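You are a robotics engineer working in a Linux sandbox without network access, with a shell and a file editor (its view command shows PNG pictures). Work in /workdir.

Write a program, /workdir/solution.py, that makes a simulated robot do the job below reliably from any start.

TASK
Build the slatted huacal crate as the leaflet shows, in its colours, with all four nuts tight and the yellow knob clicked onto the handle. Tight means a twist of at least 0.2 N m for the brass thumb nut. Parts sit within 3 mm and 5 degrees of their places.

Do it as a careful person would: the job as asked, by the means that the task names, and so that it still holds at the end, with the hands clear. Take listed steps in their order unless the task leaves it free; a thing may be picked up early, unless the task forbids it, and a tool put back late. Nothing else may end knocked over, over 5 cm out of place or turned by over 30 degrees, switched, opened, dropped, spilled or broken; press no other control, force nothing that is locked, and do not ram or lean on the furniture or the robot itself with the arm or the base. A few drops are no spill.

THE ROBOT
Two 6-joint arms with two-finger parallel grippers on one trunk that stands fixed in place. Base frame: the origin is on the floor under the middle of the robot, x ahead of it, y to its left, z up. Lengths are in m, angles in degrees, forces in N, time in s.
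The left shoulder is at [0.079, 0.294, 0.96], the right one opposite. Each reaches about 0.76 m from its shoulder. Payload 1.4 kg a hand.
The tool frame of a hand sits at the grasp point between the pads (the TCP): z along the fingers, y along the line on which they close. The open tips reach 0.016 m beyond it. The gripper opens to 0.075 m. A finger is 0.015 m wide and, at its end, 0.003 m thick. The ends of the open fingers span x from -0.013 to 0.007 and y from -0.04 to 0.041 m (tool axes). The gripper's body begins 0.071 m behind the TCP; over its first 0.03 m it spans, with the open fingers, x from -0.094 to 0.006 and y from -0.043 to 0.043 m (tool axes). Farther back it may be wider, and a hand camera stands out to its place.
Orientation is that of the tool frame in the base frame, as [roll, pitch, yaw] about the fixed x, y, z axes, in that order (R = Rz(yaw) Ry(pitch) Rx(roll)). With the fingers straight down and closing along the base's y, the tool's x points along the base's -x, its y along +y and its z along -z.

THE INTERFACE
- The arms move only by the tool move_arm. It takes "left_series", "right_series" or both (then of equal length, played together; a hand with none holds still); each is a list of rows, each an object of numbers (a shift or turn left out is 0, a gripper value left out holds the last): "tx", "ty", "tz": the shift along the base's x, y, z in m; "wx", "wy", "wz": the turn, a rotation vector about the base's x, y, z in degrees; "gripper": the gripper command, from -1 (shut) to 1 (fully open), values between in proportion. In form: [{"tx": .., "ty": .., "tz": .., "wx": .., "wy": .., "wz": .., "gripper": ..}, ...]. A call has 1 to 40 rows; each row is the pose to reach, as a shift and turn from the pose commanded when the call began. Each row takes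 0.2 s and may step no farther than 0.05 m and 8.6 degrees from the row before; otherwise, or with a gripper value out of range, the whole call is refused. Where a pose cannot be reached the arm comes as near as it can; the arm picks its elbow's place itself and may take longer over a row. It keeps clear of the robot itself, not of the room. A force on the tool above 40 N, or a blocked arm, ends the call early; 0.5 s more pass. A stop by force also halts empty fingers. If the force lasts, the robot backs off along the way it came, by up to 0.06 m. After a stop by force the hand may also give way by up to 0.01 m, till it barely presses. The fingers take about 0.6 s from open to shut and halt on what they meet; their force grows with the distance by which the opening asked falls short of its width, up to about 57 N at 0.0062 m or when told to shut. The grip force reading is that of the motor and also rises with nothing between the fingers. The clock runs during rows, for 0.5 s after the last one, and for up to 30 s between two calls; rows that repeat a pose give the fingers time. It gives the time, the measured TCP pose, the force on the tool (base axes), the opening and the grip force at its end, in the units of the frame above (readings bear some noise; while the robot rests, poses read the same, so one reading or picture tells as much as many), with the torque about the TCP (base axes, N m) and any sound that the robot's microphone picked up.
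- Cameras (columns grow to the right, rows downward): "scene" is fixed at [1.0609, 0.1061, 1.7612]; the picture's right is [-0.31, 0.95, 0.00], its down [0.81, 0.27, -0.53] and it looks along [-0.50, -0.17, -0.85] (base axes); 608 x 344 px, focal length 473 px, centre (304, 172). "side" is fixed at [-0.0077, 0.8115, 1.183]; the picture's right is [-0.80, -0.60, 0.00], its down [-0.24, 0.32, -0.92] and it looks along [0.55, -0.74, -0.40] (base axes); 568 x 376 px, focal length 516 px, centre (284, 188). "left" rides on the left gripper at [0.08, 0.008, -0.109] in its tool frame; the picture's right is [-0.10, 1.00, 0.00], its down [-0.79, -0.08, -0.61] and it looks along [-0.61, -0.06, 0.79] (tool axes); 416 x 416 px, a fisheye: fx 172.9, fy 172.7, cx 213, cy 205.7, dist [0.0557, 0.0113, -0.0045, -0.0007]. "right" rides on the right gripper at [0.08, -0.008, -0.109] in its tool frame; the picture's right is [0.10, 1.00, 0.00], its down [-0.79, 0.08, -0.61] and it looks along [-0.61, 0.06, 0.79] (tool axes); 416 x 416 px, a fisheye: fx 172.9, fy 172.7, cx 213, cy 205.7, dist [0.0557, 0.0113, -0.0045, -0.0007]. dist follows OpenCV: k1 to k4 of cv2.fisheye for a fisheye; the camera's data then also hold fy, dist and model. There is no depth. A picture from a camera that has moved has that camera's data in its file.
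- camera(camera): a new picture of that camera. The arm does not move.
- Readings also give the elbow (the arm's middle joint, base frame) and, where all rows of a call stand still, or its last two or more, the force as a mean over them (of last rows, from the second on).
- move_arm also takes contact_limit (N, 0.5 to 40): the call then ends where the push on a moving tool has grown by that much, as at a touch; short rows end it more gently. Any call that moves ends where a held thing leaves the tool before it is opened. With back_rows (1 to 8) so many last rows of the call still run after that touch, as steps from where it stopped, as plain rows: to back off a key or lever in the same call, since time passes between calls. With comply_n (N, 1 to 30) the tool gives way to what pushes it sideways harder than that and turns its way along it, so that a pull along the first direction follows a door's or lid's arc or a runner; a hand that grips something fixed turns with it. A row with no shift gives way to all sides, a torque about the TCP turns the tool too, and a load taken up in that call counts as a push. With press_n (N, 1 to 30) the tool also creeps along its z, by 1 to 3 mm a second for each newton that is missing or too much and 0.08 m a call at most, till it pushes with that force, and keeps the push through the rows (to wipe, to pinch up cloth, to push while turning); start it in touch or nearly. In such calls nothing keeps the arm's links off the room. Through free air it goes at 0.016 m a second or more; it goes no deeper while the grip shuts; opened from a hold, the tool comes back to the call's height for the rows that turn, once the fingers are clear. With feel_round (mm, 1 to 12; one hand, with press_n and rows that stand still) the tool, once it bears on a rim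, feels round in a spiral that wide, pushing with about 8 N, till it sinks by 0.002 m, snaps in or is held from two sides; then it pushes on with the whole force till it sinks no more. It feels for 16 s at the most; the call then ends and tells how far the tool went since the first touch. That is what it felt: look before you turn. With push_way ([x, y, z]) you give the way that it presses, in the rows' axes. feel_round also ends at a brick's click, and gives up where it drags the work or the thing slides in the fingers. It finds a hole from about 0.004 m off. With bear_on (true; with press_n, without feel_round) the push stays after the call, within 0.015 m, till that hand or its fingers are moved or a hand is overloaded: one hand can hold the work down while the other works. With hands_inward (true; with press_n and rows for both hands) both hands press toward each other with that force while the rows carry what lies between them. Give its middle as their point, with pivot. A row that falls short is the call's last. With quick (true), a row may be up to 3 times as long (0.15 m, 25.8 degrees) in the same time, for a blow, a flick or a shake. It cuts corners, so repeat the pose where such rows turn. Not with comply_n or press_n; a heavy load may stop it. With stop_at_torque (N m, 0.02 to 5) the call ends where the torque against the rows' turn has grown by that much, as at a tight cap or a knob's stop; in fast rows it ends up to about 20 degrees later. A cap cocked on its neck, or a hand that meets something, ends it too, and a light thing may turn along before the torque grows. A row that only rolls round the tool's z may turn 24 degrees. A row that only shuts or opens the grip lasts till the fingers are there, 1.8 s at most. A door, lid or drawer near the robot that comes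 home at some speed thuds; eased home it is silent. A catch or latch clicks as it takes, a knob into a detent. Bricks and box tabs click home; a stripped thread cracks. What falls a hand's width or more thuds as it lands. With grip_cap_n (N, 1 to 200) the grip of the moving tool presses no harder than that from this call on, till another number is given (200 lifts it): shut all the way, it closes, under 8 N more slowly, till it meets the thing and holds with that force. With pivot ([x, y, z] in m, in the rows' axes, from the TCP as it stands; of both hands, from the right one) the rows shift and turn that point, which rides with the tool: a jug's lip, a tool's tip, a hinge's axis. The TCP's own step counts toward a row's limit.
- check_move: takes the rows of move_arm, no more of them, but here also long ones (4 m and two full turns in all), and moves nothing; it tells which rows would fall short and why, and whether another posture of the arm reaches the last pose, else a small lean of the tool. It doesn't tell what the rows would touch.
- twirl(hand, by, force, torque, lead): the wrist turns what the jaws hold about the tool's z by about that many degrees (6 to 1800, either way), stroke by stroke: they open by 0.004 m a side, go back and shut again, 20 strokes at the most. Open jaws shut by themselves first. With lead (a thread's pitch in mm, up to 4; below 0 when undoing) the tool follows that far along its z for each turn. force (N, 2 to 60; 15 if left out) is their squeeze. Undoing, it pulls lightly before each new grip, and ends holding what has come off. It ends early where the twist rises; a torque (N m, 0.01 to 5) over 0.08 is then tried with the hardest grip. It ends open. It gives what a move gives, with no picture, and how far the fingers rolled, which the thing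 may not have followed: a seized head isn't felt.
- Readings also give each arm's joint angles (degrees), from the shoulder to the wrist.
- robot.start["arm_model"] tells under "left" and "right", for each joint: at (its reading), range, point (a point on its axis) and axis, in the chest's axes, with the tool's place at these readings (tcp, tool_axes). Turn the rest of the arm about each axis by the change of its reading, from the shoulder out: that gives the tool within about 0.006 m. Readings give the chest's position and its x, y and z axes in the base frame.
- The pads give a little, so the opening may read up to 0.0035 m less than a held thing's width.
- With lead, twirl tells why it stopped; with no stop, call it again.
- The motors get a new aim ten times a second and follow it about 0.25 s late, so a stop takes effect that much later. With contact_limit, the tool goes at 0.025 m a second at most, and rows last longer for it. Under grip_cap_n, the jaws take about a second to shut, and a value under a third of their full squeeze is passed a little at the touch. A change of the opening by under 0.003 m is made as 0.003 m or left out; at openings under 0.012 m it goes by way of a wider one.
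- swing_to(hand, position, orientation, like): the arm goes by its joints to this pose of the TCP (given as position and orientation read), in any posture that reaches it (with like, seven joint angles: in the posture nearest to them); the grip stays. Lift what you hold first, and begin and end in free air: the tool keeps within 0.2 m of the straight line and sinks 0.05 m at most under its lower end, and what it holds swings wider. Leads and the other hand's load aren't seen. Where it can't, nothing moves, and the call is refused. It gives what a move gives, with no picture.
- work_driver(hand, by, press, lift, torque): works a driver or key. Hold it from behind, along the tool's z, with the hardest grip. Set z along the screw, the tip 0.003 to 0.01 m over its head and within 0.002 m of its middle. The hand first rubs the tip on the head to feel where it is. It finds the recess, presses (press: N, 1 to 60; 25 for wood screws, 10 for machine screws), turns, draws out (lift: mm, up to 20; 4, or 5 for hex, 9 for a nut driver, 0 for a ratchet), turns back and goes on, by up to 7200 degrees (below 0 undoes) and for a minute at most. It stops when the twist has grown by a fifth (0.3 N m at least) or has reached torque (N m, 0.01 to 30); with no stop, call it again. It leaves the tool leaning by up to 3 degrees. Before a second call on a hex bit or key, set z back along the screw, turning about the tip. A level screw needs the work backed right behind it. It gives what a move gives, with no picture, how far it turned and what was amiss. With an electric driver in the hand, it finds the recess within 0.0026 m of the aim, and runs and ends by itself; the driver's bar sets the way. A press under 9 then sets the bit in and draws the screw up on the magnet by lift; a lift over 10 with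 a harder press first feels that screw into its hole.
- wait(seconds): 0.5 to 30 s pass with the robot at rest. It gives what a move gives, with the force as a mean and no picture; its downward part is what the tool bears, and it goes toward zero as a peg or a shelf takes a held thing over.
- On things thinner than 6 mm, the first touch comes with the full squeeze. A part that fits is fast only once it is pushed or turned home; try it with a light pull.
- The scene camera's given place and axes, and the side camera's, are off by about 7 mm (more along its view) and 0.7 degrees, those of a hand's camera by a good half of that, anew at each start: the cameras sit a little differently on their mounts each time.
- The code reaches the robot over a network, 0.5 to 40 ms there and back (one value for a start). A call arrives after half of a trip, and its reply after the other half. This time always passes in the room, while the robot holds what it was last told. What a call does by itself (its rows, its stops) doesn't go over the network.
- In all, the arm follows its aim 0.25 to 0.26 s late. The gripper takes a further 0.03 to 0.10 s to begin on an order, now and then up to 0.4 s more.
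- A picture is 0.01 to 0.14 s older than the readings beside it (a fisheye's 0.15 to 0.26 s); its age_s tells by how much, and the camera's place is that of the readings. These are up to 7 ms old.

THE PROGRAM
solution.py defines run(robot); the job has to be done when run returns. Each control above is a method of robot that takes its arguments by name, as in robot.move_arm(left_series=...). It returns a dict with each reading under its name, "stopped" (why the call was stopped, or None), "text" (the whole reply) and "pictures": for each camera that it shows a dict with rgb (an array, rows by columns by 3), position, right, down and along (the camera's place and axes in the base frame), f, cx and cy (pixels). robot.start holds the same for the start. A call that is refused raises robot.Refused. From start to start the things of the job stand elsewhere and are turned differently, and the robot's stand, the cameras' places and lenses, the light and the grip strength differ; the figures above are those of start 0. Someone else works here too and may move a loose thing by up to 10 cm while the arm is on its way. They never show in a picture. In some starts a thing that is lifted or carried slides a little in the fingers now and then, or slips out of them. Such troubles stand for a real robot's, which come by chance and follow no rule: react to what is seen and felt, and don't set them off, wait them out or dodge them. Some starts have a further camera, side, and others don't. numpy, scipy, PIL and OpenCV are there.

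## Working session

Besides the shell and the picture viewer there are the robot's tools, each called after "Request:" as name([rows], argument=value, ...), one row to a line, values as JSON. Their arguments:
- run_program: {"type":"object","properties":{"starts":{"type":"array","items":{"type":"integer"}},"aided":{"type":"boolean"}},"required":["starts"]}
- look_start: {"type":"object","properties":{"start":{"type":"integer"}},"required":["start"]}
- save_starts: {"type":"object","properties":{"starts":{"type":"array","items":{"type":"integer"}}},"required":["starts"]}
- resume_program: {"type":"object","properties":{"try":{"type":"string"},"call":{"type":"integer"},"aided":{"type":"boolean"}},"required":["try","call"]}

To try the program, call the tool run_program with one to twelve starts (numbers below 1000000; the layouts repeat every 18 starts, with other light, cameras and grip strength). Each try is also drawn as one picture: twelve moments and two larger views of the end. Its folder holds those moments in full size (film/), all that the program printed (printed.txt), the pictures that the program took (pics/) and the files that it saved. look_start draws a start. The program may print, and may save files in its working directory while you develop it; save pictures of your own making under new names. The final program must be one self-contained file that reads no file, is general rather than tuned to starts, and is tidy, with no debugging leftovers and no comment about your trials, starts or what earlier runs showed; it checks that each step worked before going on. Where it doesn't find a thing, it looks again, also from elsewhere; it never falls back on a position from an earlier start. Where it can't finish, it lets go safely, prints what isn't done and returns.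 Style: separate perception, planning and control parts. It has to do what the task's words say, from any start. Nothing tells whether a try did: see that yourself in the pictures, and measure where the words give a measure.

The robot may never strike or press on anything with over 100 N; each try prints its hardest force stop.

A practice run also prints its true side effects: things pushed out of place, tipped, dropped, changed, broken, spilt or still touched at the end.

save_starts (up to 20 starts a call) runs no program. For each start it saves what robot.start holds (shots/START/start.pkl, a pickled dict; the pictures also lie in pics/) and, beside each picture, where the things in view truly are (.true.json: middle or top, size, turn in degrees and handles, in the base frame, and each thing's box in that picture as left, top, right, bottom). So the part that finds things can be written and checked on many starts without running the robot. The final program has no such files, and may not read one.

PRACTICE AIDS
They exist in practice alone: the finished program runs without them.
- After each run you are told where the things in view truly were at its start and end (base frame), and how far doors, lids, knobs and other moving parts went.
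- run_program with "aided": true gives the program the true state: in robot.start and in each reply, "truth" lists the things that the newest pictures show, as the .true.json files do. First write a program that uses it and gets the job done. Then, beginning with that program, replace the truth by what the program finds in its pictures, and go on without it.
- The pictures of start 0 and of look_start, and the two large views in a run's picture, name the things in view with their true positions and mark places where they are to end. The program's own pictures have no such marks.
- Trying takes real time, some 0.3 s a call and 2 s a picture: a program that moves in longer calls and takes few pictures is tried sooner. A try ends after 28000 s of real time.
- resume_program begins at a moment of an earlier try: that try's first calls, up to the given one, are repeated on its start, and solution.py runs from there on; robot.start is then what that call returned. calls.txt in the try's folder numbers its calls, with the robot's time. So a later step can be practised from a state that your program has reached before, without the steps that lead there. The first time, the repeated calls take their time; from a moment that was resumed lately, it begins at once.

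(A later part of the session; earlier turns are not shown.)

```bash
cd /workdir; cat src/g_plan.py
```

```text
# --------------------------------------------------------------------------------------
# Planning: room for the hand
# --------------------------------------------------------------------------------------

JOINT_MARGIN = math.radians(5)
CLEARANCES = ((0.002, 0.0), (0.006, 0.004), (0.014, 0.012))
SHOULDER_BAR = ((0.0, -0.46), (0.168, 0.46), 0.87)
HOVER = 0.045


class Setback(Exception):
    """A step didn't go as planned. Looking again and planning anew may mend it."""


def spread(a, b, spacing):
    a, b = np.asarray(a, float), np.asarray(b, float)
    return np.linspace(a, b, 1 + math.ceil(norm(b - a) / spacing))


@functools.lru_cache(None)
def hand_points(opening):
    """Points on the underside of the hand, and which of the clearances each one needs."""
    finger = np.array([(7, 23, -60), (7, 11, -26), (7, 6.3, -14), (7, 2.8, 6), (7, 1, 14), (4.5, 0.5, 16), (-5, 0.5, 16),
                       (-14, 2.8, 6), (-31, 6.3, -14), (-41, 11, -26), (-56, 19, -44), (-94, 23, -56)]) / 1000
    outer = np.vstack([spread(a, b, 0.005) for a, b in zip(finger, finger[1:])])
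    points = fingers(np.vstack([spread(p * (1, 0, 1), p, 0.007) for p in outer]), opening)
    for y in np.linspace(-0.045, 0.045, 10):
        points += [spread((-0.094, y, -0.06), (0.008, y, -0.06), 0.009), spread((0.008, y, -0.06), (0.008, y, -0.087), 0.009)]
    for a in np.linspace(-1.6, 1.6, 9):
        x, y = 0.029 * math.cos(a) - 0.044, 0.029 * math.sin(a)
        points.append(spread((x, y, -0.09), (x, y, -0.2), 0.01))
    for y in (-0.008, 0.008):
        points.append(spread((-0.015, 0, -0.107), (0.075, y, -0.107), 0.007))
        points.append(np.mgrid[-1:2, -1:2, -1:2].reshape(3, -1).T * 0.011 @ rot_y(-0.66).T + (0.086, y, -0.117))
    points = np.vstack(points)
    return points, (points[:, 2] < -0.012).astype(int)


def outline_points(shape):
    """Points along all edges of a shape and under its cylinders."""
    below = [spread(c - half * axis, c + half * axis, 0.006) - r * UP * (1 - abs(axis[2])) for c, axis, r, half, *_ in shape.cylinders]
    return np.vstack([shape.edges[::2, :3], *below])


class Room:
    """Heights of all that stands on the table, widened by each of the clearances."""

    def __init__(self, scene, without=(), more=()):
        heights = height_map([b for b in scene.bodies if b not in without] + list(more))
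        heights[scene.clutter] = np.maximum(heights[scene.clutter], 0.2)
        rows, columns = cells(SHOULDER_BAR[:2])
        heights[slice(*rows), slice(*columns)] = SHOULDER_BAR[2] - TABLE_Z
        self.heights = np.array([cv2.dilate(heights, disc(aside)) + TABLE_Z + above for aside, above in CLEARANCES])

    def clear(self, poses, points, levels):
        p = np.einsum('...ij,nj->...ni', poses[..., :3, :3], points, optimize=True) + poses[..., None, :3, 3]
        return (p[..., 2] >= self.heights[(np.minimum(levels, len(CLEARANCES) - 1), *cells(p))]).all(-1)

    def fits_hand(self, poses, opening, roomier=0):
        points, levels = hand_points(round(opening, 3))
        return self.clear(poses, points, levels + roomier)


def backed(poses, distance):
    """Tool poses drawn back, between straight up and along the fingers."""
    poses = np.array(poses)
    poses[..., :3, 3] += distance * unit(UP - poses[..., :3, 2])
    return poses


def reach_costs(model, poses):
    """Zero for poses well within the arm's range, infinite for those outside it."""
    margin = model.margin(poses)
    return np.where(margin > JOINT_MARGIN, np.maximum(0, 1 - margin / 0.4), np.inf)


def raised(model, T, height):
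    """The nearest pose within reach that is at least this high and turned the same way."""
    outward = rot_z(model.bearing(T[:3, 3]))[:, 0]
    for shift in sorted(np.arange(-0.16, 0.1, 0.02), key=abs):
        candidate = shifted(T, outward * shift + UP * max(0.0, height - T[2, 3]))
        if model.margin(candidate) > JOINT_MARGIN / 2:
            return candidate
    return None


def plan_route(hand, room, goal, opening):
    """The corners of the lowest way to the goal that keeps the hand and its load clear."""
    model, start = hand.model, hand.tool
    if model.margin(goal) < 0:
        raise Setback('a pose is out of reach')
    load = [apply(hold, outline_points(body.shape)) for body, hold in hand.load]

    def blocked(A, B, roomier):
        path = model.swing(A, B, 0.008)
        clear = room.fits_hand(path, opening, roomier)
        for points in load:
            clear &= room.clear(path, points, min(roomier, 1) * 2)
        return np.sum(~clear)

    options = []
    for height in np.arange(0.79, 1.04, 0.02):
        up, down = raised(model, start, height), raised(model, goal, height)
        if up is not None and down is not None and not blocked(up, down, 2):
            options.append((blocked(start, up, 0) + blocked(down, goal, 0), len(options), [up, down, goal]))
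            if options[-1][0] == 0:
                break
    if not options:
        raise Setback('there is no free way')
    return min(options)[2]


# --------------------------------------------------------------------------------------
# Planning: grasps
# --------------------------------------------------------------------------------------

TIP_CORNERS = np.array([(0.007, 0, 0.014), (0.0045, 0, 0.016), (-0.005, 0, 0.016)])
PAD = np.array([0.0, 0.0, 0.010])
LEANS = (0, 10, 18, 25, 32, 39, 45)


class Grasps:
    """Ways to hold one kind of part: tool poses in its frame, its width there, and a cost for each."""

    def __init__(self, rows):
        self.poses, self.widths, self.costs = (np.array(column) for column in zip(*rows))

    @staticmethod
    def at(x, low, heading, lean):
        """The pads meet the part at x, and the fingertips end this high over its underside."""
        T = hand_pose((0, 0, 0), heading, lean)
        return shifted(T, (x, 0, 0) - apply(T, PAD) * (1, 1, 0) + UP * (low - apply(T, TIP_CORNERS)[:, 2].min()))


def bar_grasps(half, extra_cost=0.0):
    offsets = np.r_[-half - 0.003, np.arange(0.062 - half, -half + 0.008, -0.014), np.arange(0.076 - half, 0.02, 0.014)]
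    return [(Grasps.at(end * s, 0.002, 90 - 90 * end, lean), SLAT_W, extra_cost + 8 * abs(s) + abs(lean - 20) / 100)
            for end in (1, -1) for s in offsets for lean in LEANS]


def round_grasps(width, low, leans):
    return [(Grasps.at(0, low, heading, lean), width, abs(lean) / 100) for heading in range(0, 360, 15) for lean in leans]


def kit_grasps():
    grasps = {kind: bar_grasps(POST_X) for kind in ('red', 'white', 'green')}
    grasps['short'] = bar_grasps(POST_Y)
    grasps['blue'] = [(Grasps.at(0, LUG_TOP - 0.026, heading, lean), LUG_W if heading % 180 else LUG_T, abs(lean - 15) / 100)
                      for heading in (0, 90, 180, 270) for lean in LEANS]
    grasps['nut'] = round_grasps(2 * NUT_R, 0.002, LEANS)
    grasps['knob'] = round_grasps(2 * KNOB_R, 0.0045, (-38, -30, -22) + LEANS)
    grasps['rest'] = [(Grasps.at(x * (REST_L - REST_BLOCK) / 2, 0.003, heading, lean), REST_W, abs(lean - 15) / 100)
                      for x in (1, -1) for heading in (0, 180) for lean in LEANS]
    grasps['rod'] = [(Grasps.at((HEAD_L - ROD_L) / 2 - 0.006, ROD_Z - 0.008, 0, lean), 2 * HEAD_R, abs(lean - 39) / 30) for lean in LEANS]
    return {kind: Grasps(rows) for kind, rows in grasps.items()}


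GRASPS = kit_grasps()
PLAY_NARROW, PLAY_WIDE = 0.009, 0.016


def grasp_costs(model, room, poses, widths):
    """What it costs to bring the open fingers to each of these tool poses; infinite where they can't get there."""
    costs = np.maximum(reach_costs(model, poses), reach_costs(model, backed(poses, HOVER)))
    for width in set(widths):
        chosen = np.flatnonzero(np.isfinite(costs) & (widths == width))
        way = np.array([backed(poses[chosen], d) for d in (0, 0.015, 0.03, HOVER)])
        costs[chosen[~room.fits_hand(way, width + PLAY_NARROW).all(0)]] = np.inf
        costs[chosen] += 0.5 * ~room.fits_hand(way[0], width + PLAY_WIDE) + 0.3 * ~room.fits_hand(way[1], width + PLAY_WIDE, 1)
    return costs


def pick_costs(hand, scene, body):
    grasps = GRASPS[body.kind]
    riders = scene.of_kind('rod') if body.kind == 'rest' else []
    costs = grasp_costs(hand.model, Room(scene, [body] + riders), body.pose @ grasps.poses, grasps.widths)
    return costs + grasps.costs + 5 * max(0.0, hand.model.distance(body.position) - 0.5)


def lowest_release(model, room, seat, grasp, width):
    """How far above its seat a slat held like this has to be let go, and the cost of the way there."""
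    top = TABLE_Z + POST_TOP - seat[2, 3]
    lifts = np.r_[np.arange(0, top, 0.003), top + 0.012, top + 0.025]
    poses = np.array([shifted(seat @ grasp, UP * lift) for lift in lifts])
    cost = reach_costs(model, poses[[0, -1]]).max()
    if not np.isfinite(cost):
        return 0.0, cost
    blocked = np.flatnonzero(~room.fits_hand(poses, width + PLAY_NARROW))
    drop = lifts[blocked[-1]] + 0.003 if len(blocked) else 0.0
    return drop, cost + 40 * drop if drop < min(0.035, top - 0.02) or not len(blocked) else np.inf


NUT_GRIP = Grasps.at(0, 0.004, 0, 18)
NUT_SEATS = [pose(post + UP * (POST_TOP - THREAD)) for post in POSTS]
STARTED_NUTS = [shifted(seat, NUT_TRAVEL * UP) for seat in NUT_SEATS]


def plan_stroke(model, crate, seat, grasp):
    """Places of a nut, 4 degrees apart, in the longest clockwise turn that the arm can make with this grasp."""
    middle = model.bearing(apply(crate.pose, seat[:3, 3])) - yaw_of(crate.pose)
    places = np.array([seat @ pose(rotation=rot_z(middle + a)) for a in np.radians(np.arange(120, -121, -4))])
    margins = [model.margin(pose(lift * UP) @ crate.pose @ places @ grasp) for lift in (0, THREAD + 0.012)]
    reached = np.minimum(*margins) > 0.8 * JOINT_MARGIN
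    runs = [list(run) for good, run in itertools.groupby(range(len(places)), reached.__getitem__) if good]
    return places[max(runs, key=len, default=[])]


ROD_SEATS = [turn @ pose((ROD_L / 2 - HEAD_L - LUG_FACE, 0, EYE_HEIGHT - ROD_Z)) for turn in (np.eye(4), HALF_TURN)]
KNOB_SEAT = inv(ROD_SEATS[0]) @ pose((LUG_FACE, 0, EYE_HEIGHT), [(0, 0, 1), (0, -1, 0), (1, 0, 0)])
SPIGOT = ROD_L - HEAD_L - 2 * LUG_FACE
LUG_GRIPS = [place @ turn @ Grasps.at(0, LUG_TOP - 0.02, 90, lean)
             for place in slat_places(len(LAYERS) - 1) for turn in (np.eye(4), HALF_TURN) for lean in (18, 25, 32)]


def sliding_cost(model, seat, kind, hold, length):
    """What it costs to bring a part to its seat along its axis from this far away."""
    back = leads(kind)[1][:, 2]
    return reach_costs(model, np.array([seat @ pose(gap * back) @ inv(hold) for gap in np.linspace(0, length, 5)])).max()


def round_hold(grasp):
    """The pose of a round part in the tool's frame, turned about its own axis to face as the hand does."""
    return inv(grasp) @ pose(rotation=rot_z(math.atan2(-grasp[0, 1], grasp[1, 1])))


def plan_lug_grasp(hand, scene):
    """A tool pose, in the crate's frame, that takes the nearer lug from outside."""
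    poses = scene.crate.pose @ np.array(LUG_GRIPS)
    costs = np.maximum(reach_costs(hand.model, poses), reach_costs(hand.model, backed(poses, HOVER)))
    costs += [10 * hand.model.distance(T[:3, 3]) + T[2, 0] for T in backed(poses, HOVER)]
    if not np.isfinite(costs.min()):
        raise Setback('the crate is out of reach')
    return LUG_GRIPS[costs.argmin()]


# --------------------------------------------------------------------------------------
# Planning: places to put things down
# --------------------------------------------------------------------------------------

def free_spots(scene, body, without, reserved):
    """Poses on the table at which the body would lie clear of everything and outside the reserved area."""
    taken = (height_map([b for b in scene.bodies if b not in without]) > 0) | scene.clutter | reserved
    taken = cv2.dilate(taken.astype(np.uint8), disc(0.02)) | cv2.dilate((~scene.table).astype(np.uint8), disc(0.014))
    footprint = np.vstack([apply(inv(body.pose) @ b.pose, outline_points(b.shape)) for b in without])
    footprint = np.unique(np.round(footprint * (1, 1, 0) / 0.004), axis=0) * 0.004
    x, y = np.mgrid[0.22:0.64:0.02, -0.64:0.65:0.02].reshape(2, -1)
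    centres = np.column_stack([x, y, np.full(len(x), TABLE_Z)])
    centres = centres[taken[cells(centres)] == 0]
    spots = []
    for yaw in np.arange(24) * math.pi / 12:
        R = rot_z(yaw)
        spots += [pose(p, R) for p in centres[~taken[cells(centres[:, None] + footprint @ R.T)].any(1)]]
    return np.array(spots).reshape(-1, 4, 4)


def later_room(scene, crate_pose):
    """The room once the crate is built, give or take a little, and the loose parts are gone."""
    shape = Shape()
    shape.box((0, 0, 0.08), (2 * POST_X + 0.05, 2 * POST_Y + 0.05, 0.16), 'wood')
    return Room(scene, scene.bodies, [Body('floor', crate_pose, shape.done())])


def boxed_in(hands, room, body):
    """Whether no hand can get at a part."""
    grasps = GRASPS[body.kind]
    return not any(np.isfinite(grasp_costs(hand.model, room, body.pose @ grasps.poses, grasps.widths)).any() for hand in hands)


def plan_relay(scene, hands, body, wanted, reserved, later=None):
    """A hand, a grasp and a spot, so that afterwards one of the wanted (hand, tool pose, width) can take the body.

    Where there is no such spot, one that is nearer to a hand that is wanted."""
    grasps = GRASPS[body.kind]
    moved = [body] + (scene.of_kind('rod') if body.kind == 'rest' else [])
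    room, spots = Room(scene, moved), free_spots(scene, body, moved, reserved)
    if not len(spots):
        return None
    homes = np.array([hand.model.chain.base[:2] + (0.34, 0) for hand in {hand for hand, _, _ in wanted}])
    away = norm(spots[:, None, :2, 3] - homes, axis=2).min(1)
    onward = np.array([reach_costs(hand.model, spots @ T) for hand, T, _ in wanted])
    must_leave = reserved[cells(apply(body.pose, body.shape.edges[:, :3]))].any() or later is not None
    progress = must_leave | (away < norm(body.position[:2] - homes, axis=1).min() - 0.04)
    worth = np.minimum(onward.min(0), np.where(progress, 5, np.inf)) + 3 * away + norm(spots[:, :2, 3] - body.position[:2], axis=1)
    options = []
    for hand in hands:
        costs = pick_costs(hand, scene, body)
        for g in np.argsort(costs)[:8]:
            total = costs[g] + worth + reach_costs(hand.model, spots @ grasps.poses[g])
            options += [(total[s], hand, g, s) for s in np.argsort(total)[:300] if np.isfinite(total[s])]
    for _, hand, g, s in sorted(options, key=lambda option: option[0]):
        needs = [(room, hand, grasps.poses[g], grasps.widths[g])]
        if np.isfinite(onward[:, s].min()):
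            needs += [(r, *wanted[onward[:, s].argmin()]) for r in (room, later) if r]
        if all(np.isfinite(grasp_costs(h.model, r, (spots[s] @ T)[None], np.array([w]))[0]) for r, h, T, w in needs):
            return hand, g, spots[s]
    return None


def plan_crate_move(scene, hands, reserved):
    """A hand, its grasp on the handle and a pose, along the handle, at which the crate is out of the reserved area."""
    crate, options = scene.crate, []
    taken = cv2.dilate((height_map(scene.loose) > 0).astype(np.uint8), disc(0.01)) > 0
    taken |= scene.clutter | ~scene.table
    for way in (1, -1):
        for shift in np.arange(0.02, 0.4, 0.01):
            goal = crate.pose @ pose((way * shift, 0, 0))
            under = cells(apply(goal, DECK_OUTLINE))
            if taken[under].any():
                break
            if not reserved[under].any():
                for hand, heading, lean in itertools.product(hands, (0, 180), (0, 10, 18)):
                    grasp = Grasps.at(0, EYE_HEIGHT - 0.009, heading, lean)
                    poses = np.array([crate.pose @ grasp, goal @ grasp])
                    options.append((5 * shift + reach_costs(hand.model, np.r_[poses, backed(poses, HOVER)]).max(), hand, grasp, goal))
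                break
    cost, *move = min(options, key=lambda option: option[0], default=[np.inf])
    if not np.isfinite(cost):
        raise Setback('the crate cannot be moved aside')
    return move


# --------------------------------------------------------------------------------------
# Planning: dragging things over the table
# --------------------------------------------------------------------------------------

POST_GRIP_Z = 0.078


def dragged(states, handles, shifts, gyration, steps=8):
    """States (x, y, yaw) that a thing passes when a point of it is pulled straight and it turns freely about that point."""
    x, y, yaw = np.moveaxis(np.asarray(states, float), -1, 0)
    r = (handles[..., 0] + 1j * handles[..., 1]) * np.exp(1j * yaw)
    point, step = x + 1j * y + r, (shifts[..., 0] + 1j * shifts[..., 1]) / steps
    path = []
    for _ in range(steps):
        turn = (r.conjugate() * step).imag / (gyration ** 2 + np.abs(r) ** 2)
        point, r, yaw = point + step, r * np.exp(1j * turn), yaw + turn
        path.append(np.stack([(point - r).real, (point - r).imag, yaw], -1))
    return np.stack(path, -2)


def rim(half_length, half_width):
    corners = [(half_length, half_width, 0), (-half_length, half_width, 0), (-half_length, -half_width, 0), (half_length, -half_width, 0)]
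    return np.vstack([spread(a, b, 0.018) for a, b in zip(corners, corners[1:] + corners[:1])])


DECK_OUTLINE = rim(POST_X + DECK_RIM, POST_Y + DECK_RIM)


def station_miss(states, station):
    """How far the floor is from its station, in units of what is allowed."""
    return np.maximum(norm(states[..., :2] - station[:2], axis=-1) / 0.012,
                      np.abs(wrap(states[..., 2] - station[2], math.pi)) / 0.09)


def plan_floor_strokes(scene, hands, station):
    """Series of pulls at the posts that bring the floor to its station, best first: (post, shift, states passed) each."""
    in_the_way = cv2.dilate((height_map(scene.loose) > 0).astype(np.float32), disc(0.004))
    in_the_way += 30 * (scene.clutter | ~scene.table)
    bases = np.array([hand.model.chain.base[:2] for hand in hands])
    post, angle, length = (a.ravel() for a in np.meshgrid(range(4), np.arange(24) * math.pi / 12, (0.012, 0.025, 0.04, 0.06, 0.09, 0.12, 0.16)))
    shifts = length[:, None] * np.column_stack([np.cos(angle), np.sin(angle)])
    beam, done = [(0.0, state_of(scene.crate.pose), [])], []
    for _ in range(6):
        options = []
        for spent, state, strokes in beam:
            paths = dragged(state, POSTS[post], shifts, 0.1)
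            start = placed(state, POSTS)[post]
            reach = np.maximum(*(norm(p[:, None] - bases, axis=2) for p in (start, start + shifts))).min(1)
            cost = spent + 1 + 3 * length + 30 * np.maximum(reach - 0.53, 0) + np.where(reach > 0.58, np.inf, 0)
            cost += 0.1 * in_the_way[cells(placed(paths[:, 1::2], DECK_OUTLINE))].sum((1, 2))
            ends = paths[:, -1]
            left = 25 * norm(ends[:, :2] - station[:2], axis=1) + 2.5 * np.abs(wrap(ends[:, 2] - station[2], math.pi))
            options += [(cost[k] + left[k], cost[k], ends[k], strokes + [(post[k], shifts[k], paths[k])]) for k in np.argsort(cost + left)[:40]]
        options.sort(key=lambda option: option[0])
        done += [o for o in options if station_miss(o[2], station) < 0.7]
        distinct = {tuple(np.round(o[2] / (0.015, 0.015, 0.12))): o for o in options[::-1] if station_miss(o[2], station) >= 0.7}
        beam = [o[1:] for o in sorted(distinct.values(), key=lambda option: option[0])[:25]]
    return [o[3] for o in sorted(done, key=lambda option: option[0]) + options if np.isfinite(o[0])]


def plan_post_pull(scene, hands, post, shift, states):
    """A hand and its tool pose at the post, from where it can make this pull."""
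    point = apply(scene.crate.pose, POSTS[post] + UP * POST_GRIP_Z)
    without_post = cv2.circle(np.ones(MAP_SIZE, np.uint8), tuple(int(c) for c in cells(point)[::-1]), 12, 0, -1) == 0
    rooms = [Room(scene), Room(scene, [scene.crate], [Body('floor', pose_of(states[-1]))])]
    rooms[0].heights[:, without_post] = TABLE_Z + DECK_TOP
    rooms[1].heights[:, np.roll(without_post, np.rint(shift / MAP_CELL).astype(int), (0, 1))] = TABLE_Z + DECK_TOP
    options = []
    for hand in hands:
        bearing = math.degrees(hand.model.bearing(point + np.r_[shift, 0] / 2))
        turns = [(turn, lean) for turn in (0, 20, -20, 40, -40, 60, -60) for lean in (15, 25, 35)]
        poses = np.array([hand_pose(point, bearing + turn, lean) for turn, lean in turns])
        costs = np.array([abs(turn) / 200 + abs(lean - 25) / 100 for turn, lean in turns]) + hand.model.distance(point)
        for room, moved in zip(rooms, (poses, poses + pose(np.r_[shift, 0]) - np.eye(4))):
            costs += grasp_costs(hand.model, room, moved, np.full(len(poses), 0.02))
        options.append((costs.min(), hand, poses[costs.argmin()]))
    cost, hand, T = min(options, key=lambda option: option[0])
    return (hand, T) if np.isfinite(cost) else None


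def plan_finger_drag(scene, hands, body):
    """A hand, its tool pose with the shut fingertips in a hole of a far slat, and a pull that brings the slat nearer."""
    room = Room(scene, [body])
    half = body.shape.holes[0][0][0]
    outline = rim(half + SLAT_END, SLAT_W / 2)
    options = []
    for hand, end in itertools.product(hands, (half, -half)):
        point = apply(body.pose, (end, 0, SLAT_H))
        bearing = hand.model.bearing(point)
        for lean, roll, turn in itertools.product((25, 35, 45, 52, 60), (0, 60, -60, 90, -90), (0, 20, -20)):
            R = hand_pose(point, math.degrees(bearing) + turn, lean)[:3, :3] @ rot_z(math.radians(roll))
            corners = TIP_CORNERS @ R.T
            T = pose(point - corners[corners[:, 2].argmin()], R)
            cost = float(reach_costs(hand.model, T)) + lean / 100 + abs(roll) / 200 + abs(turn) / 100
            if np.isfinite(cost) and room.fits_hand(np.array([shifted(T, -0.004 * UP), backed(T, 0.02), backed(T, HOVER)]), 0.0).all():
                options.append((cost + 3 * hand.model.distance(point), hand, end, T))
    if not options:
        return None
    _, hand, end, T = min(options, key=lambda option: option[0])
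    angle, length = (a.ravel() for a in np.meshgrid(hand.model.bearing(T[:3, 3]) + np.radians(np.arange(110, 251, 10)), np.arange(0.04, 0.17, 0.02)))
    shifts = length[:, None] * np.column_stack([np.cos(angle), np.sin(angle)])
    paths = dragged(state_of(body.pose), np.array([end, 0]), shifts, half / 2)
    crowding = (room.heights[2][cells(placed(paths, outline))] > TABLE_Z + 0.02).mean(2)
    grasps = GRASPS[body.kind]
    costs = 3 * length + 3 * crowding.mean(1) + 10 * crowding[:, -1]
    for k, shift in enumerate(shifts):
        way = line(T, shifted(T, np.r_[shift, 0]), 0.01, 1)
        poses = pose_of(paths[k, -1]) @ grasps.poses
        if room.fits_hand(way, 0.0).all() and np.isfinite(reach_costs(hand.model, way).max()):
            costs[k] += min(3 + 10 * hand.model.distance(way[-1, :3, 3]), (grasps.costs + grasp_costs(hand.model, room, poses, grasps.widths)).min())
        else:
            costs[k] = np.inf
    k = costs.argmin()
    return (hand, T, np.r_[shifts[k], 0], paths[k, -1]) if np.isfinite(costs[k]) else None
```

```bash
cd /workdir; cat src/h_control.py; cat tmp/dev.py; for s in 36 37 40 42 44 45 46 47 48 49 50 51; do (python tmp/replay.py 027_start$s > /dev/null 2>&1; echo done $s) ; done > tmp/rep027.txt 2>&1 &
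```

```text
# --------------------------------------------------------------------------------------
# Control: one arm
# --------------------------------------------------------------------------------------

FULL_OPENING = 0.075


def ran_through(reading):
    return not reading['stopped'] and 'as far as the arm can' not in reading['text']


def heard(reading, sound):
    return sound in str(reading.get('heard', ''))


def move_together(hands, aims):
    """Take both hands' commands evenly to new poses in the same time."""
    steps = [difference(hand.aim, aim) for hand, aim in zip(hands, aims)]
    count = min(30, max(len(line(hand.aim, aim, 0.008, 0.03)) for hand, aim in zip(hands, aims)))
    series = {}
    for hand, step in zip(hands, steps):
        series.update(hand.rows([displaced(hand.aim, step * min(1, k / count)) for k in range(1, count + 3)]))
    reading = hands[0].robot.move_arm(**series)
    for hand, aim in zip(hands, aims):
        hand.take_reading(reading, aim if ran_through(reading) else None)
    return reading


class Hand:
    """Moves the true tool along poses, making up for the soft joints, and keeps track of what it holds."""

    def __init__(self, robot, side):
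        self.robot, self.side, self.model = robot, side, ArmModel(side)
        self.reading = robot.start
        self.aim = self._read_pose()
        self.lag = np.zeros(6)
        self.mount = camera_mount(View(robot.start['pictures'][side]), self.aim, self.opening)
        self.load, self.grasp, self.shut = [], None, False

    def _read_pose(self):
        turn = Rotation.from_euler('xyz', self.reading[self.side + '_orientation'], degrees=True)
        return pose(self.reading[self.side + '_position'], turn.as_matrix())

    @property
    def joints(self):
        return self.model.chain.inverse(self._read_pose())

    @property
    def tool(self):
        return self.model.tool(self.joints)

    @property
    def opening(self):
        return self.reading[self.side + '_grip_width']

    @property
    def force(self):
        return np.array(self.reading[self.side + '_force'])

    @property
    def torque(self):
        return np.array(self.reading[self.side + '_torque'])

    def view(self):
        view = View(self.robot.camera(camera=self.side)['pictures'][self.side])
        view.pose = self.tool @ self.mount
        hide_gripper(view, self.tool, self.opening)
        return view

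    def take_reading(self, reading, aim=None):
        """Without an aim, the call has ended somewhere on its way and the arm rests there."""
        self.reading = reading
        self.aim = displaced(self._read_pose(), self.lag) if aim is None else aim
        self.carry(self.load)

    def carry(self, load):
        """The bodies that go with the tool, each with its pose in the tool's frame; the gripped one first."""
        self.load = load
        for body, hold in load:
            body.pose = self.tool @ hold

    @property
    def hold(self):
        return self.load[0][1]

    def correct(self, change=None):
        """Add what a picture says about the tool's pose here, or forget all that on leaving for elsewhere."""
        self.model.drift = np.eye(4) if change is None else change @ self.model.drift
        self.carry(self.load)

    def forget_tilt(self):
        """A picture tells the tool's place far better than its tilt, so only the place is handed on to the next one."""
        place = self.tool[:3, 3]
        self.correct()
        self.correct(pose(place - self.tool[:3, 3]))

    def rows(self, aims, opening=None):
        rows = []
        for aim in aims:
            step = difference(self.aim, aim)
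            rows.append(dict(zip(('tx', 'ty', 'tz', 'wx', 'wy', 'wz'), np.r_[step[:3], np.degrees(step[3:])].tolist())))
            if opening is not None:
                rows[-1]['gripper'] = float(np.clip(2 * opening / FULL_OPENING - 1, -1, 1))
        return {self.side + '_series': rows}

    def _send(self, aims, opening=None, **options):
        reading = self.robot.move_arm(**self.rows(aims, opening), **options)
        self.take_reading(reading, aims[-1] if ran_through(reading) else None)
        return not reading['stopped'] and norm(difference(self.aim, aims[-1]) * np.repeat([1, 0.1], 3)) < 0.01

    def _nominal(self, T):
        q = self.model.joints(T)
        if np.isnan(q).any():
            raise Setback('a pose is out of reach')
        return self.model.chain.forward(q)

    def follow(self, poses, touching=False, **options):
        """One row for each pose. What a free move ends short by is added to the next ones."""
        aims = [self.aim]
        for T in poses:
            aims += list(line(aims[-1], displaced(self._nominal(T), self.lag), 0.048, math.radians(25 if 'quick' in options else 8.4)))
        for first in range(1, len(aims), 20):
            if not self._send(aims[first:first + 20], **options):
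                return False
        if not touching:
            self.lag += 0.7 * difference(self._read_pose(), self._nominal(poses[-1]))
        return True

    def must_follow(self, poses, **options):
        if not self.follow(poses, **options):
            raise Setback(f'the {self.side} arm was stopped: {self.reading["stopped"] or "out of reach"}')

    def move(self, T, pace=0.02, **options):
        self.must_follow([*line(self.tool, T, pace, 5 * pace), T], **options)

    def settle(self, T, tolerance=0.001, tries=4):
        for _ in range(tries):
            error = difference(self.tool, T)
            if norm(error[:3]) < tolerance and norm(error[3:]) < 8 * tolerance:
                return
            self.must_follow([T, T])

    def approach(self, T, tolerance=0.0007):
        """Bring the load to a pose always from the same side: the first joint has play that its reading doesn't show."""
        aside = 0.005 * self.model.sign * rot_z(self.model.bearing(T[:3, 3]))[:, 1]
        for _ in range(2):
            self.must_follow([shifted(T, k * aside) for k in (1, 1, 0.5, 0.2, 0, 0)])
            if norm(lead_offsets(self.load[0][0], T @ self.hold)[:, :2], axis=1).max() < tolerance:
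                return

    def grip(self, opening, force=200):
        self.shut = opening == 0
        self._send([self.aim], opening, grip_cap_n=force)
        if self.shut:
            self._send([self.aim] * 2)
import pickle, glob, json, sys, time, os
os.environ.setdefault('OPENBLAS_NUM_THREADS','1')
for f in sorted(glob.glob('/workdir/src/[a-z]_*.py')): exec(compile(open(f).read(),f,'exec'))
sys.path.insert(0,'/workdir/tmp'); from mont import mont
np.set_printoptions(precision=3,suppress=True,linewidth=170)
def load(run):
    out=[]; f=open(f'/workdir/runs/{run}/log.pkl','rb')
    while True:
        try: out.append(pickle.load(f))
        except EOFError: break
    files=sorted(glob.glob(f'/workdir/runs/{run}/pics/*.png')); cams={}
    for p in files: cams.setdefault(p.split('_')[-1][:-4],[]).append(p)
    last=None
    for e in out:
        n,name,kw,r=e[:4]
        if 'left_position' in r: last=r
        r['last']=last
        for c,p in r.get('pictures',{}).items():
            if 'png' in p: p['rgb']=cv2.imdecode(p['png'],1)
            else: p['file']=cams[c].pop(0); p['rgb']=cv2.imread(p['file'])[...,::-1]
    return out
def rp(r,side): return pose(r[side+'_position'],Rotation.from_euler('xyz',r[side+'_orientation'],degrees=True).as_matrix())
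def truth_bodies(s):
    th={}
    for f in glob.glob(f'/workdir/shots/{s%18}/pics/*.true.json'):
        for t in json.load(open(f))['things']: th[(t['name'],tuple(t['centre']))]=t
    out=[]
    for t in th.values():
        k={'huacal':'floor','wooden':'rod'}.get(t['name'].split()[0],t['name'].split()[0]); yaw=t['yaw']-(90 if k=='rod' else 0)
        out.append(Body(k,pose([*t['centre'][:2],TABLE_Z],rot_z(np.radians(yaw)))))
    return out
def draw(view,E,s=3,box=None):
    im=cv2.resize(np.clip(view.rgb[...,::-1],0,255).astype(np.uint8),None,fx=s,fy=s,interpolation=cv2.INTER_CUBIC)
    if E is not None and len(E.owner):
        uv=view.pixels(E.points()); m=np.abs(E.equations()[0]) if hasattr(E,'found') else np.zeros(len(uv))
        for i,p in enumerate(uv):
            ok=(E.found[i] and m[i]<1) if hasattr(E,'found') else True
            cv2.circle(im,tuple(np.rint(((p+.5)*s-.5)*4).astype(int)),4,(255,0,255) if ok else (0,255,255),-1,cv2.LINE_AA,2)
    if box is not None: im=im[int(box[1]*s):int(box[3]*s),int(box[0]*s):int(box[2]*s)]
    return im
def crude_mask(v):
    dark=(v.rgb.max(2)<75)&(np.ptp(v.rgb,axis=2)<22); dark[:172]=0; dark[:, :90]=0; dark[:,345:]=0
    dark=cv2.morphologyEx(dark.astype(np.uint8),cv2.MORPH_OPEN,np.ones((3,3))); dark[272:,90:345]=1
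    v.usable[cv2.dilate(dark,np.ones((5,5)))>0]=0
def log(*a): print(*a)
class _R:
    n=0; start={'time_s':0}
def state(run,n):
    exec(open('/workdir/exp/run2.py').read().split('_run, _step')[0],globals())
    return load_state(_R(),f'/workdir/runs/{run}/state_{n}.pkl')
def view_at(L,n,hand):
    e=[e for e in L if e[0]==n][0]; hand.reading=e[3]['last']
    v=View(e[3]['pictures'][hand.side]); v.pose=hand.tool@hand.mount; hide_gripper(v,hand.tool,hand.opening); return v
def wire(im,v,body,s,box,col):
    p,_,_=edge_points(body,v.pose[:3,3])
    for u in v.pixels(apply(body.pose,p)): cv2.circle(im,tuple(np.rint(((u-box[:2]+.5)*s-.5)*4).astype(int)),5,col,-1,cv2.LINE_AA,2)
```

```bash
cd /workdir; cat src/f_world.py
```

```text
# --------------------------------------------------------------------------------------
# Perception: calibration and the map of the table
# --------------------------------------------------------------------------------------

MAP_CELL, MAP_CORNER, MAP_SIZE = 0.002, np.array([0.0, -0.9]), (480, 900)


def cells(points):
    """Rows and columns of the map under these points."""
    ij = np.rint((np.asarray(points)[..., :2] - MAP_CORNER) / MAP_CELL).astype(int)
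    return np.clip(ij[..., 0], 0, MAP_SIZE[0] - 1), np.clip(ij[..., 1], 0, MAP_SIZE[1] - 1)


def disc(radius):
    n = round(radius / MAP_CELL)
    return (np.hypot(*np.mgrid[-n:n + 1, -n:n + 1]) < n + 0.5).astype(np.uint8)


def draw_heights(heights, body):
    """Raise a map of heights over the table to the body's top."""
    corners = np.array([(x, y, z) for x in (1, -1) for y in (1, -1) for z in (1, -1)])
    ring = np.arange(12) * math.pi / 6
    solids = [centre + half * corners for centre, half, _ in body.shape.boxes]
    for centre, axis, radius, half, *_ in body.shape.cylinders:
        u = np.roll(np.abs(axis), 1)
        rim = centre + radius * (np.outer(np.cos(ring), u) + np.outer(np.sin(ring), np.cross(axis, u)))
        solids.append(np.vstack([rim + half * axis, rim - half * axis]))
    for solid in solids:
        points = apply(body.pose, solid)
        i, j = cells(points)
        window = heights[i.min():i.max() + 1, j.min():j.max() + 1]
        patch = np.zeros(window.shape, np.float32)
        outline = cv2.convexHull(np.column_stack([j - j.min(), i - i.min()]).astype(np.int32))
        np.maximum(window, cv2.fillConvexPoly(patch, outline, float(points[:, 2].max() - TABLE_Z)), out=window)
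    return heights


def height_map(bodies):
    heights = np.zeros(MAP_SIZE, np.float32)
    for body in bodies:
        draw_heights(heights, body)
    return heights


class Shot:
    """A survey picture, the arm's joints when it was taken, and the parts found in it."""

    def __init__(self, hand):
        self.hand, self.joints, self.view, self.found = hand, hand.joints, hand.view(), []


class Calibration:
    """The errors of both arms, found from survey shots."""

    DOUBT = np.repeat([0.004, 0.006, 0.035], (3, 3, 6))
    PLAY = np.repeat([0.0007, 0.002], 3)

    def __init__(self, hands, shots):
        self.hands, self.shots = hands, shots
        self.doubt, self.play = np.tile(self.DOUBT, len(hands)), np.tile(self.PLAY, len(shots))
        self.errors = np.concatenate([hand.model.errors for hand in hands])

    def cameras(self, errors):
        for hand, own in zip(self.hands, errors.reshape(len(self.hands), -1)):
            hand.model.set_errors(own.copy())
        return [shot.hand.model.tool(shot.joints) @ shot.hand.mount for shot in self.shots]

    def _solve(self, misfit):
        self.errors = least_squares(lambda e: np.r_[misfit(self.cameras(e)), e / self.doubt], self.errors,
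                                    loss='soft_l1', x_scale=self.doubt, ftol=1e-3, max_nfev=20).x
        for shot, T in zip(self.shots, self.cameras(self.errors)):
            shot.view.pose = T

    def by_edges(self, shown, reaches):
        """From the edges of the given bodies in each shot."""
        def steps(starts, ends):
            return np.concatenate([own_step(A, B) for A, B in zip(starts, ends)])

        views = [shot.view for shot in self.shots]
        before = self.cameras(self.errors)
        moves = np.array([steps(before, self.cameras(self.errors + change)) for change in np.diag(self.doubt)])
        fit_views(views, shown, moves.T @ moves + np.diag(self.play ** 2), reaches)
        self._solve(lambda cameras: steps(cameras, [view.pose for view in views]) / self.play)

    def by_pairs(self, gate):
        """From the places of parts that were found in two shots."""
        shots = self.shots
        pairs = [(i, j, a, b) for i, one in enumerate(shots) for j, other in enumerate(shots[:i])
                 for a in one.found for b in other.found if same_part(a, b, 0.12 if KIT[a.kind] == 1 else gate)]
        sighted = [(i, body) for i, shot in enumerate(shots) for body in shot.found]
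        taken_by, bodies = [i for i, _ in sighted], [body for _, body in sighted]
        first, second = ([bodies.index(pair[k]) for pair in pairs] for k in (2, 3))
        before = np.array([shot.view.pose for shot in shots])
        rays = np.array([apply(inv(before[i]), body.position) for i, body in sighted])

        def places(cameras):
            T = np.array(cameras)[taken_by]
            d = np.einsum('nij,nj->ni', T[:, :3, :3], rays)
            return T[:, :3, 3] + d * (TABLE_Z - T[:, 2, 3:]) / d[:, 2:]

        def misfit(cameras):
            p = places(cameras)
            return np.r_[(p[first] - p[second])[:, :2].ravel() / 0.003, (np.array(cameras) - before)[:, 2].ravel() / 0.01]

        self._solve(misfit)
        for (i, body), place in zip(sighted, places([shot.view.pose for shot in shots])):
            body.pose = pose(place, rot_z(yaw_of(shots[i].view.pose @ inv(before[i]) @ body.pose)))


def same_part(a, b, distance):
    turn = wrap(yaw_of(a.pose) - yaw_of(b.pose), math.pi)
    return a.kind == b.kind and norm(a.position - b.position) < distance and (a.kind in ROUND or abs(turn) < 0.2)


def merge_findings(shots, known=()):
    """One body for each part: the nearest sighting of those that most shots agree on."""
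    sighted = sorted(((norm(body.position - shot.view.pose[:3, 3]), body) for shot in shots for body in shot.found),
                     key=lambda pair: pair[0])
    groups = []
    for distance, body in sighted:
        group = next((g for g in groups if same_part(g[0], body, 0.015)), None)
        if group is None:
            groups.append([body, 1 / distance])
        else:
            group[1] += 1 / distance
    bodies = list(known)
    for body, _ in sorted(groups, key=lambda g: (g[0].kind not in ('floor', 'rod'), -g[1])):
        if sum(b.kind == body.kind for b in bodies) < KIT[body.kind] and not any(overlap(body, b) for b in bodies):
            bodies.append(body)
    return bodies[len(known):]


def table_maps(views, bodies):
    """Where the table is, and where something stands on it that is no part of the kit."""
    step = 3
    i, j = np.mgrid[:MAP_SIZE[0]:step, :MAP_SIZE[1]:step] + (step - 1) / 2
    points = np.stack([i * MAP_CELL + MAP_CORNER[0], j * MAP_CELL + MAP_CORNER[1], np.full(i.shape, TABLE_Z)], -1)
    bare = np.zeros(i.shape, np.uint8)
    for view in views:
        uv = view.pixels(points)
        near = norm(points - view.pose[:3, 3], axis=-1) < 0.55
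        bare |= near & view.sees(uv) & (view.sample(uv, tint_shares(view)['table']) > 0.7)
    bare = cv2.resize(cv2.morphologyEx(bare, cv2.MORPH_OPEN, np.ones((3, 3))), MAP_SIZE[::-1], interpolation=cv2.INTER_NEAREST)
    table = cv2.fillConvexPoly(np.zeros_like(bare), cv2.convexHull(cv2.findNonZero(bare)), 1)
    parts = cv2.dilate((height_map(bodies) > 0).astype(np.uint8), disc(0.012))
    return table > 0, cv2.morphologyEx(table & ~(bare | parts) & 1, cv2.MORPH_OPEN, disc(0.02)) > 0


# --------------------------------------------------------------------------------------
# Perception: keeping track of the parts
# --------------------------------------------------------------------------------------

POSTS = np.array([(x, y, 0.0) for x in (POST_X, -POST_X) for y in (POST_Y, -POST_Y)])
HALF_TURN = pose(rotation=rot_z(math.pi))


def state_of(T):
    return np.array([T[0, 3], T[1, 3], yaw_of(T)])


def pose_of(state):
    return pose((state[0], state[1], TABLE_Z), rot_z(state[2]))


def slat_places(layer):
    """The two places of a layer's slats on the floor."""
    z = DECK_TOP + layer * SLAT_H
    if layer % 2:
        return [pose((0, y, z)) for y in (POST_Y, -POST_Y)]
    return [pose((x, 0, z), rot_z(math.pi / 2)) for x in (POST_X, -POST_X)]


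def lies_on(rod, rest):
    if (rod.kind, rest.kind) != ('rod', 'rest'):
        return False
    offset = apply(inv(rest.pose), rod.position)
    return abs(offset[0]) < 0.05 and abs(offset[1]) < 0.008


class Crate(Body):
    """The floor with all that has been put on it."""

    def add(self, kind, place):
        self.parts.append((kind, place))
        self.shape = self.shape.joined(SHAPES[kind], place)

    def take_off(self, place, within):
        kept = [part for part in self.parts if norm(part[1][:3, 3] - place[:3, 3]) > within]
        self.parts, self.shape = [], SHAPES['floor']
        for part in kept:
            self.add(*part)

    def place_of(self, kind):
        return [place for own, place in self.parts if own == kind]

    def free(self, places):
        return [T for T in places if all(norm(T[:3, 3] - taken[:3, 3]) > 0.005 for _, taken in self.parts)]


class Scene:
    """What is believed to be where, checked against every new picture."""

    def __init__(self, bodies, table, clutter):
        self.crate = Crate('floor', next(b.pose for b in bodies if b.kind == 'floor'))
        self.loose = [b for b in bodies if b.kind != 'floor']
        self.table, self.clutter = table, clutter

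    @property
    def bodies(self):
        return [self.crate] + self.loose

    def of_kind(self, kind):
        return [b for b in self.loose if b.kind == kind]

    def missing(self):
        kinds = [b.kind for b in self.bodies] + [kind for kind, _ in self.crate.parts]
        return [kind for kind in KIT if kinds.count(kind) < KIT[kind]]

    def lay(self, body):
        """Take a part to lie on the table; the rod lies lower and aslant unless it is on its rest."""
        body.pose = pose_of(state_of(body.pose))
        if body.kind == 'rod' and not any(lies_on(body, other) for other in self.loose):
            body.pose = shifted(body.pose @ swung((ROD_R - HEAD_R) * UP), (HEAD_R - ROD_Z) * UP)

    def look(self, hand, focus=None):
        """Fix the hand's pose by the parts in view, and their poses and that of its load by the hand."""
        hand.forget_tilt()
        view = hand.view()
        expected, load = view.pose.copy(), [body for body, _ in hand.load]
        for _ in range(2):
            view.pose = expected.copy()
            near = [b for b in self.bodies if b not in load
                    and (b is focus or norm(b.position - expected[:3, 3]) < 0.3 + b.shape.radius)]
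            doubtful = self._fit_all(view, near, load, focus)
            if not any([self._look_for(view, body, matched) for body, matched in doubtful]):
                break
        hand.correct(view.pose @ inv(expected))
        log('    look', hand.robot.n, (own_step(expected, view.pose)[:3] * 1e3).round(1), np.degrees(norm(own_step(expected, view.pose)[3:])).round(2), self.note)  # dev
        if load:
            self._look_at_load(hand, view, near)
        for body in find(view, self.missing(), self.bodies, 0.33):
            if body.kind in self.missing():
                log('      found', body.kind, body.position)  # dev
                self.loose.append(body)
                self.lay(body)
        return view

    def _fit_all(self, view, bodies, load, focus):
        """Returns the bodies that fit badly. Round parts are too small to tell where the camera is."""
        free, reaches = (0.005, 0.05), (7, 4, 2.5, 1.5, 1.5)
        if any(body.kind == 'rod' for body in load[:1]):
            # From behind the rod, the crate shows too little of itself to tell a turn from a shift.
            free = (0.003, 0.003)
        elif focus is self.crate and focus.parts:
            align_by_colour(view, focus)
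            reaches = reaches[1:]
        for body in bodies:
            body.may_slide(*(free if body in (focus, self.crate) else (0.001, 0.01)))
        doubtful = []
        self.note = ''  # dev
        for is_round, camera_doubt in ((False, (0.002, 0.003)), (True, (0, 0))):
            group = [b for b in bodies if (b.kind in ROUND) == is_round]
            if group:
                others = load + [b for b in bodies if b not in group]
                for body, matched, shown in zip(group, *fit(view, group, camera_doubt, reaches, others).agreement()):
                    if shown >= 14 and matched < shown * (0.33 if body.parts else 0.75 if body is focus else 0.45):
                        doubtful.append((body, matched))
                    self.note += ' %s%s%d/%d' % ('*' * (body is focus), body.kind[:3], matched, shown) if body in (focus, self.crate) or body in dict(doubtful) else ''  # dev
        return doubtful

    def _look_at_load(self, hand, view, others):
        """The load may sit a little along the fingers from where it was gripped, or have slid or tipped between them."""
        body, hold = hand.load[0]
        others = others + [b for b, _ in hand.load[1:]]
        across, upright = np.abs(hold[1, :3]) > 0.7, np.array([False, False, True])

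        def attempt(doubt, slide=(0.0, 0.0, 0.0), tip=0.0):
            body.pose, body.doubt = hand.tool @ pose(rotation=rot_y(tip)) @ hold @ pose(slide), doubt
            edges = fit(view, [body], (0, 0), (6, 4, 2.5, 1.5, 1.5), others, Outline if body.kind == 'nut' else Edges)
            matched, shown = edges.agreement()
            return matched[0] / (shown[0] + 2), body.pose, matched[0], shown[0]

        tight = np.r_[np.where(across, 0.0005, np.where(upright, 0.0003, 0.002)), 0, 0, 0 if body.kind in ROUND else 0.008]
        loose = np.r_[np.where(across, 0.0005, 0.003), np.where(across, 0.05, 0.008) * (body.kind not in ROUND)]
        best = first = attempt(np.array([0.0005, 0.0007, 0.002, 0, 0.03, 0.008]) if body.kind == 'rod' else tight)
        if first[0] < 0.6:
            slides = [-depth * UP for depth in (0, 0.005, 0.01)] + [d * np.cross(across, UP) for d in (0.008, -0.008, 0.016, -0.016)]
            tips = () if body.kind in ROUND else (0.04, 0.08, 0.13) if body.kind == 'rod' else (0.1, 0.2)
            slipped = max([attempt(loose, slide) for slide in slides] + [attempt(loose, tip=way * tip) for tip in tips for way in (1, -1)],
                          key=lambda result: result[0])
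            best = slipped if slipped[0] > max(0.65, first[0] + 0.2) else first
        log('      load %d/%d %d/%d' % (*first[2:], *best[2:]), (own_step(hand.tool @ hold, best[1])[:3] * 1e3).round(1), np.degrees(own_step(hand.tool @ hold, best[1])[3:]).round(1))  # dev
        change = inv(hand.tool) @ best[1] @ inv(hold) if best[0] > 0.35 else np.eye(4)
        hand.carry([(b, change @ T) for b, T in hand.load])

    def _look_for(self, view, body, matched):
        """A part doesn't look as it should: True if it turns out to have been moved, or to be gone from there."""
        others = [b for b in self.bodies if b is not body]
        if body.parts:
            found, needed = [relocate(view, body).may_slide(0.008, 0.08)], 1.4 * matched + 15
            fit(view, found, reaches=(7, 4), others=others)
        else:
            found, needed = find(view, [body.kind], others, 0.35), 1.15 * matched
        found = [b for b in found if fit(view, [b], reaches=(2, 1.5), others=others).agreement()[0][0] > needed]
        if found:
            log('      refound', body.kind, body.position, [b.position for b in found])  # dev
            T = min(found, key=lambda b: norm(b.position - body.position)).pose
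            body.pose = T if body.kind == 'rod' or T[:3, 0] @ body.pose[:3, 0] > 0 else T @ HALF_TURN
            self.lay(body)
        elif body is not self.crate and bare_share(view, body, others) > 0.4:
            self.loose.remove(body)
            log('      gone', body.kind, body.position)  # dev
        return bool(found) or body not in self.bodies


def bare_share(view, body, others):
    """How much of where the body would be seen shows the table instead."""
    _, height, inside, _ = stencil(body.kind)
    uv = view.pixels(apply(body.pose, np.column_stack([inside, np.full(len(inside), height)])))
    uv = uv[view.sees(uv) & (cast(view.pose[:3, 3], view.rays(uv), [body] + others)[3] == 0)]
    return view.sample(uv, tint_shares(view)['table']).mean() if len(uv) > 3 else math.nan
```

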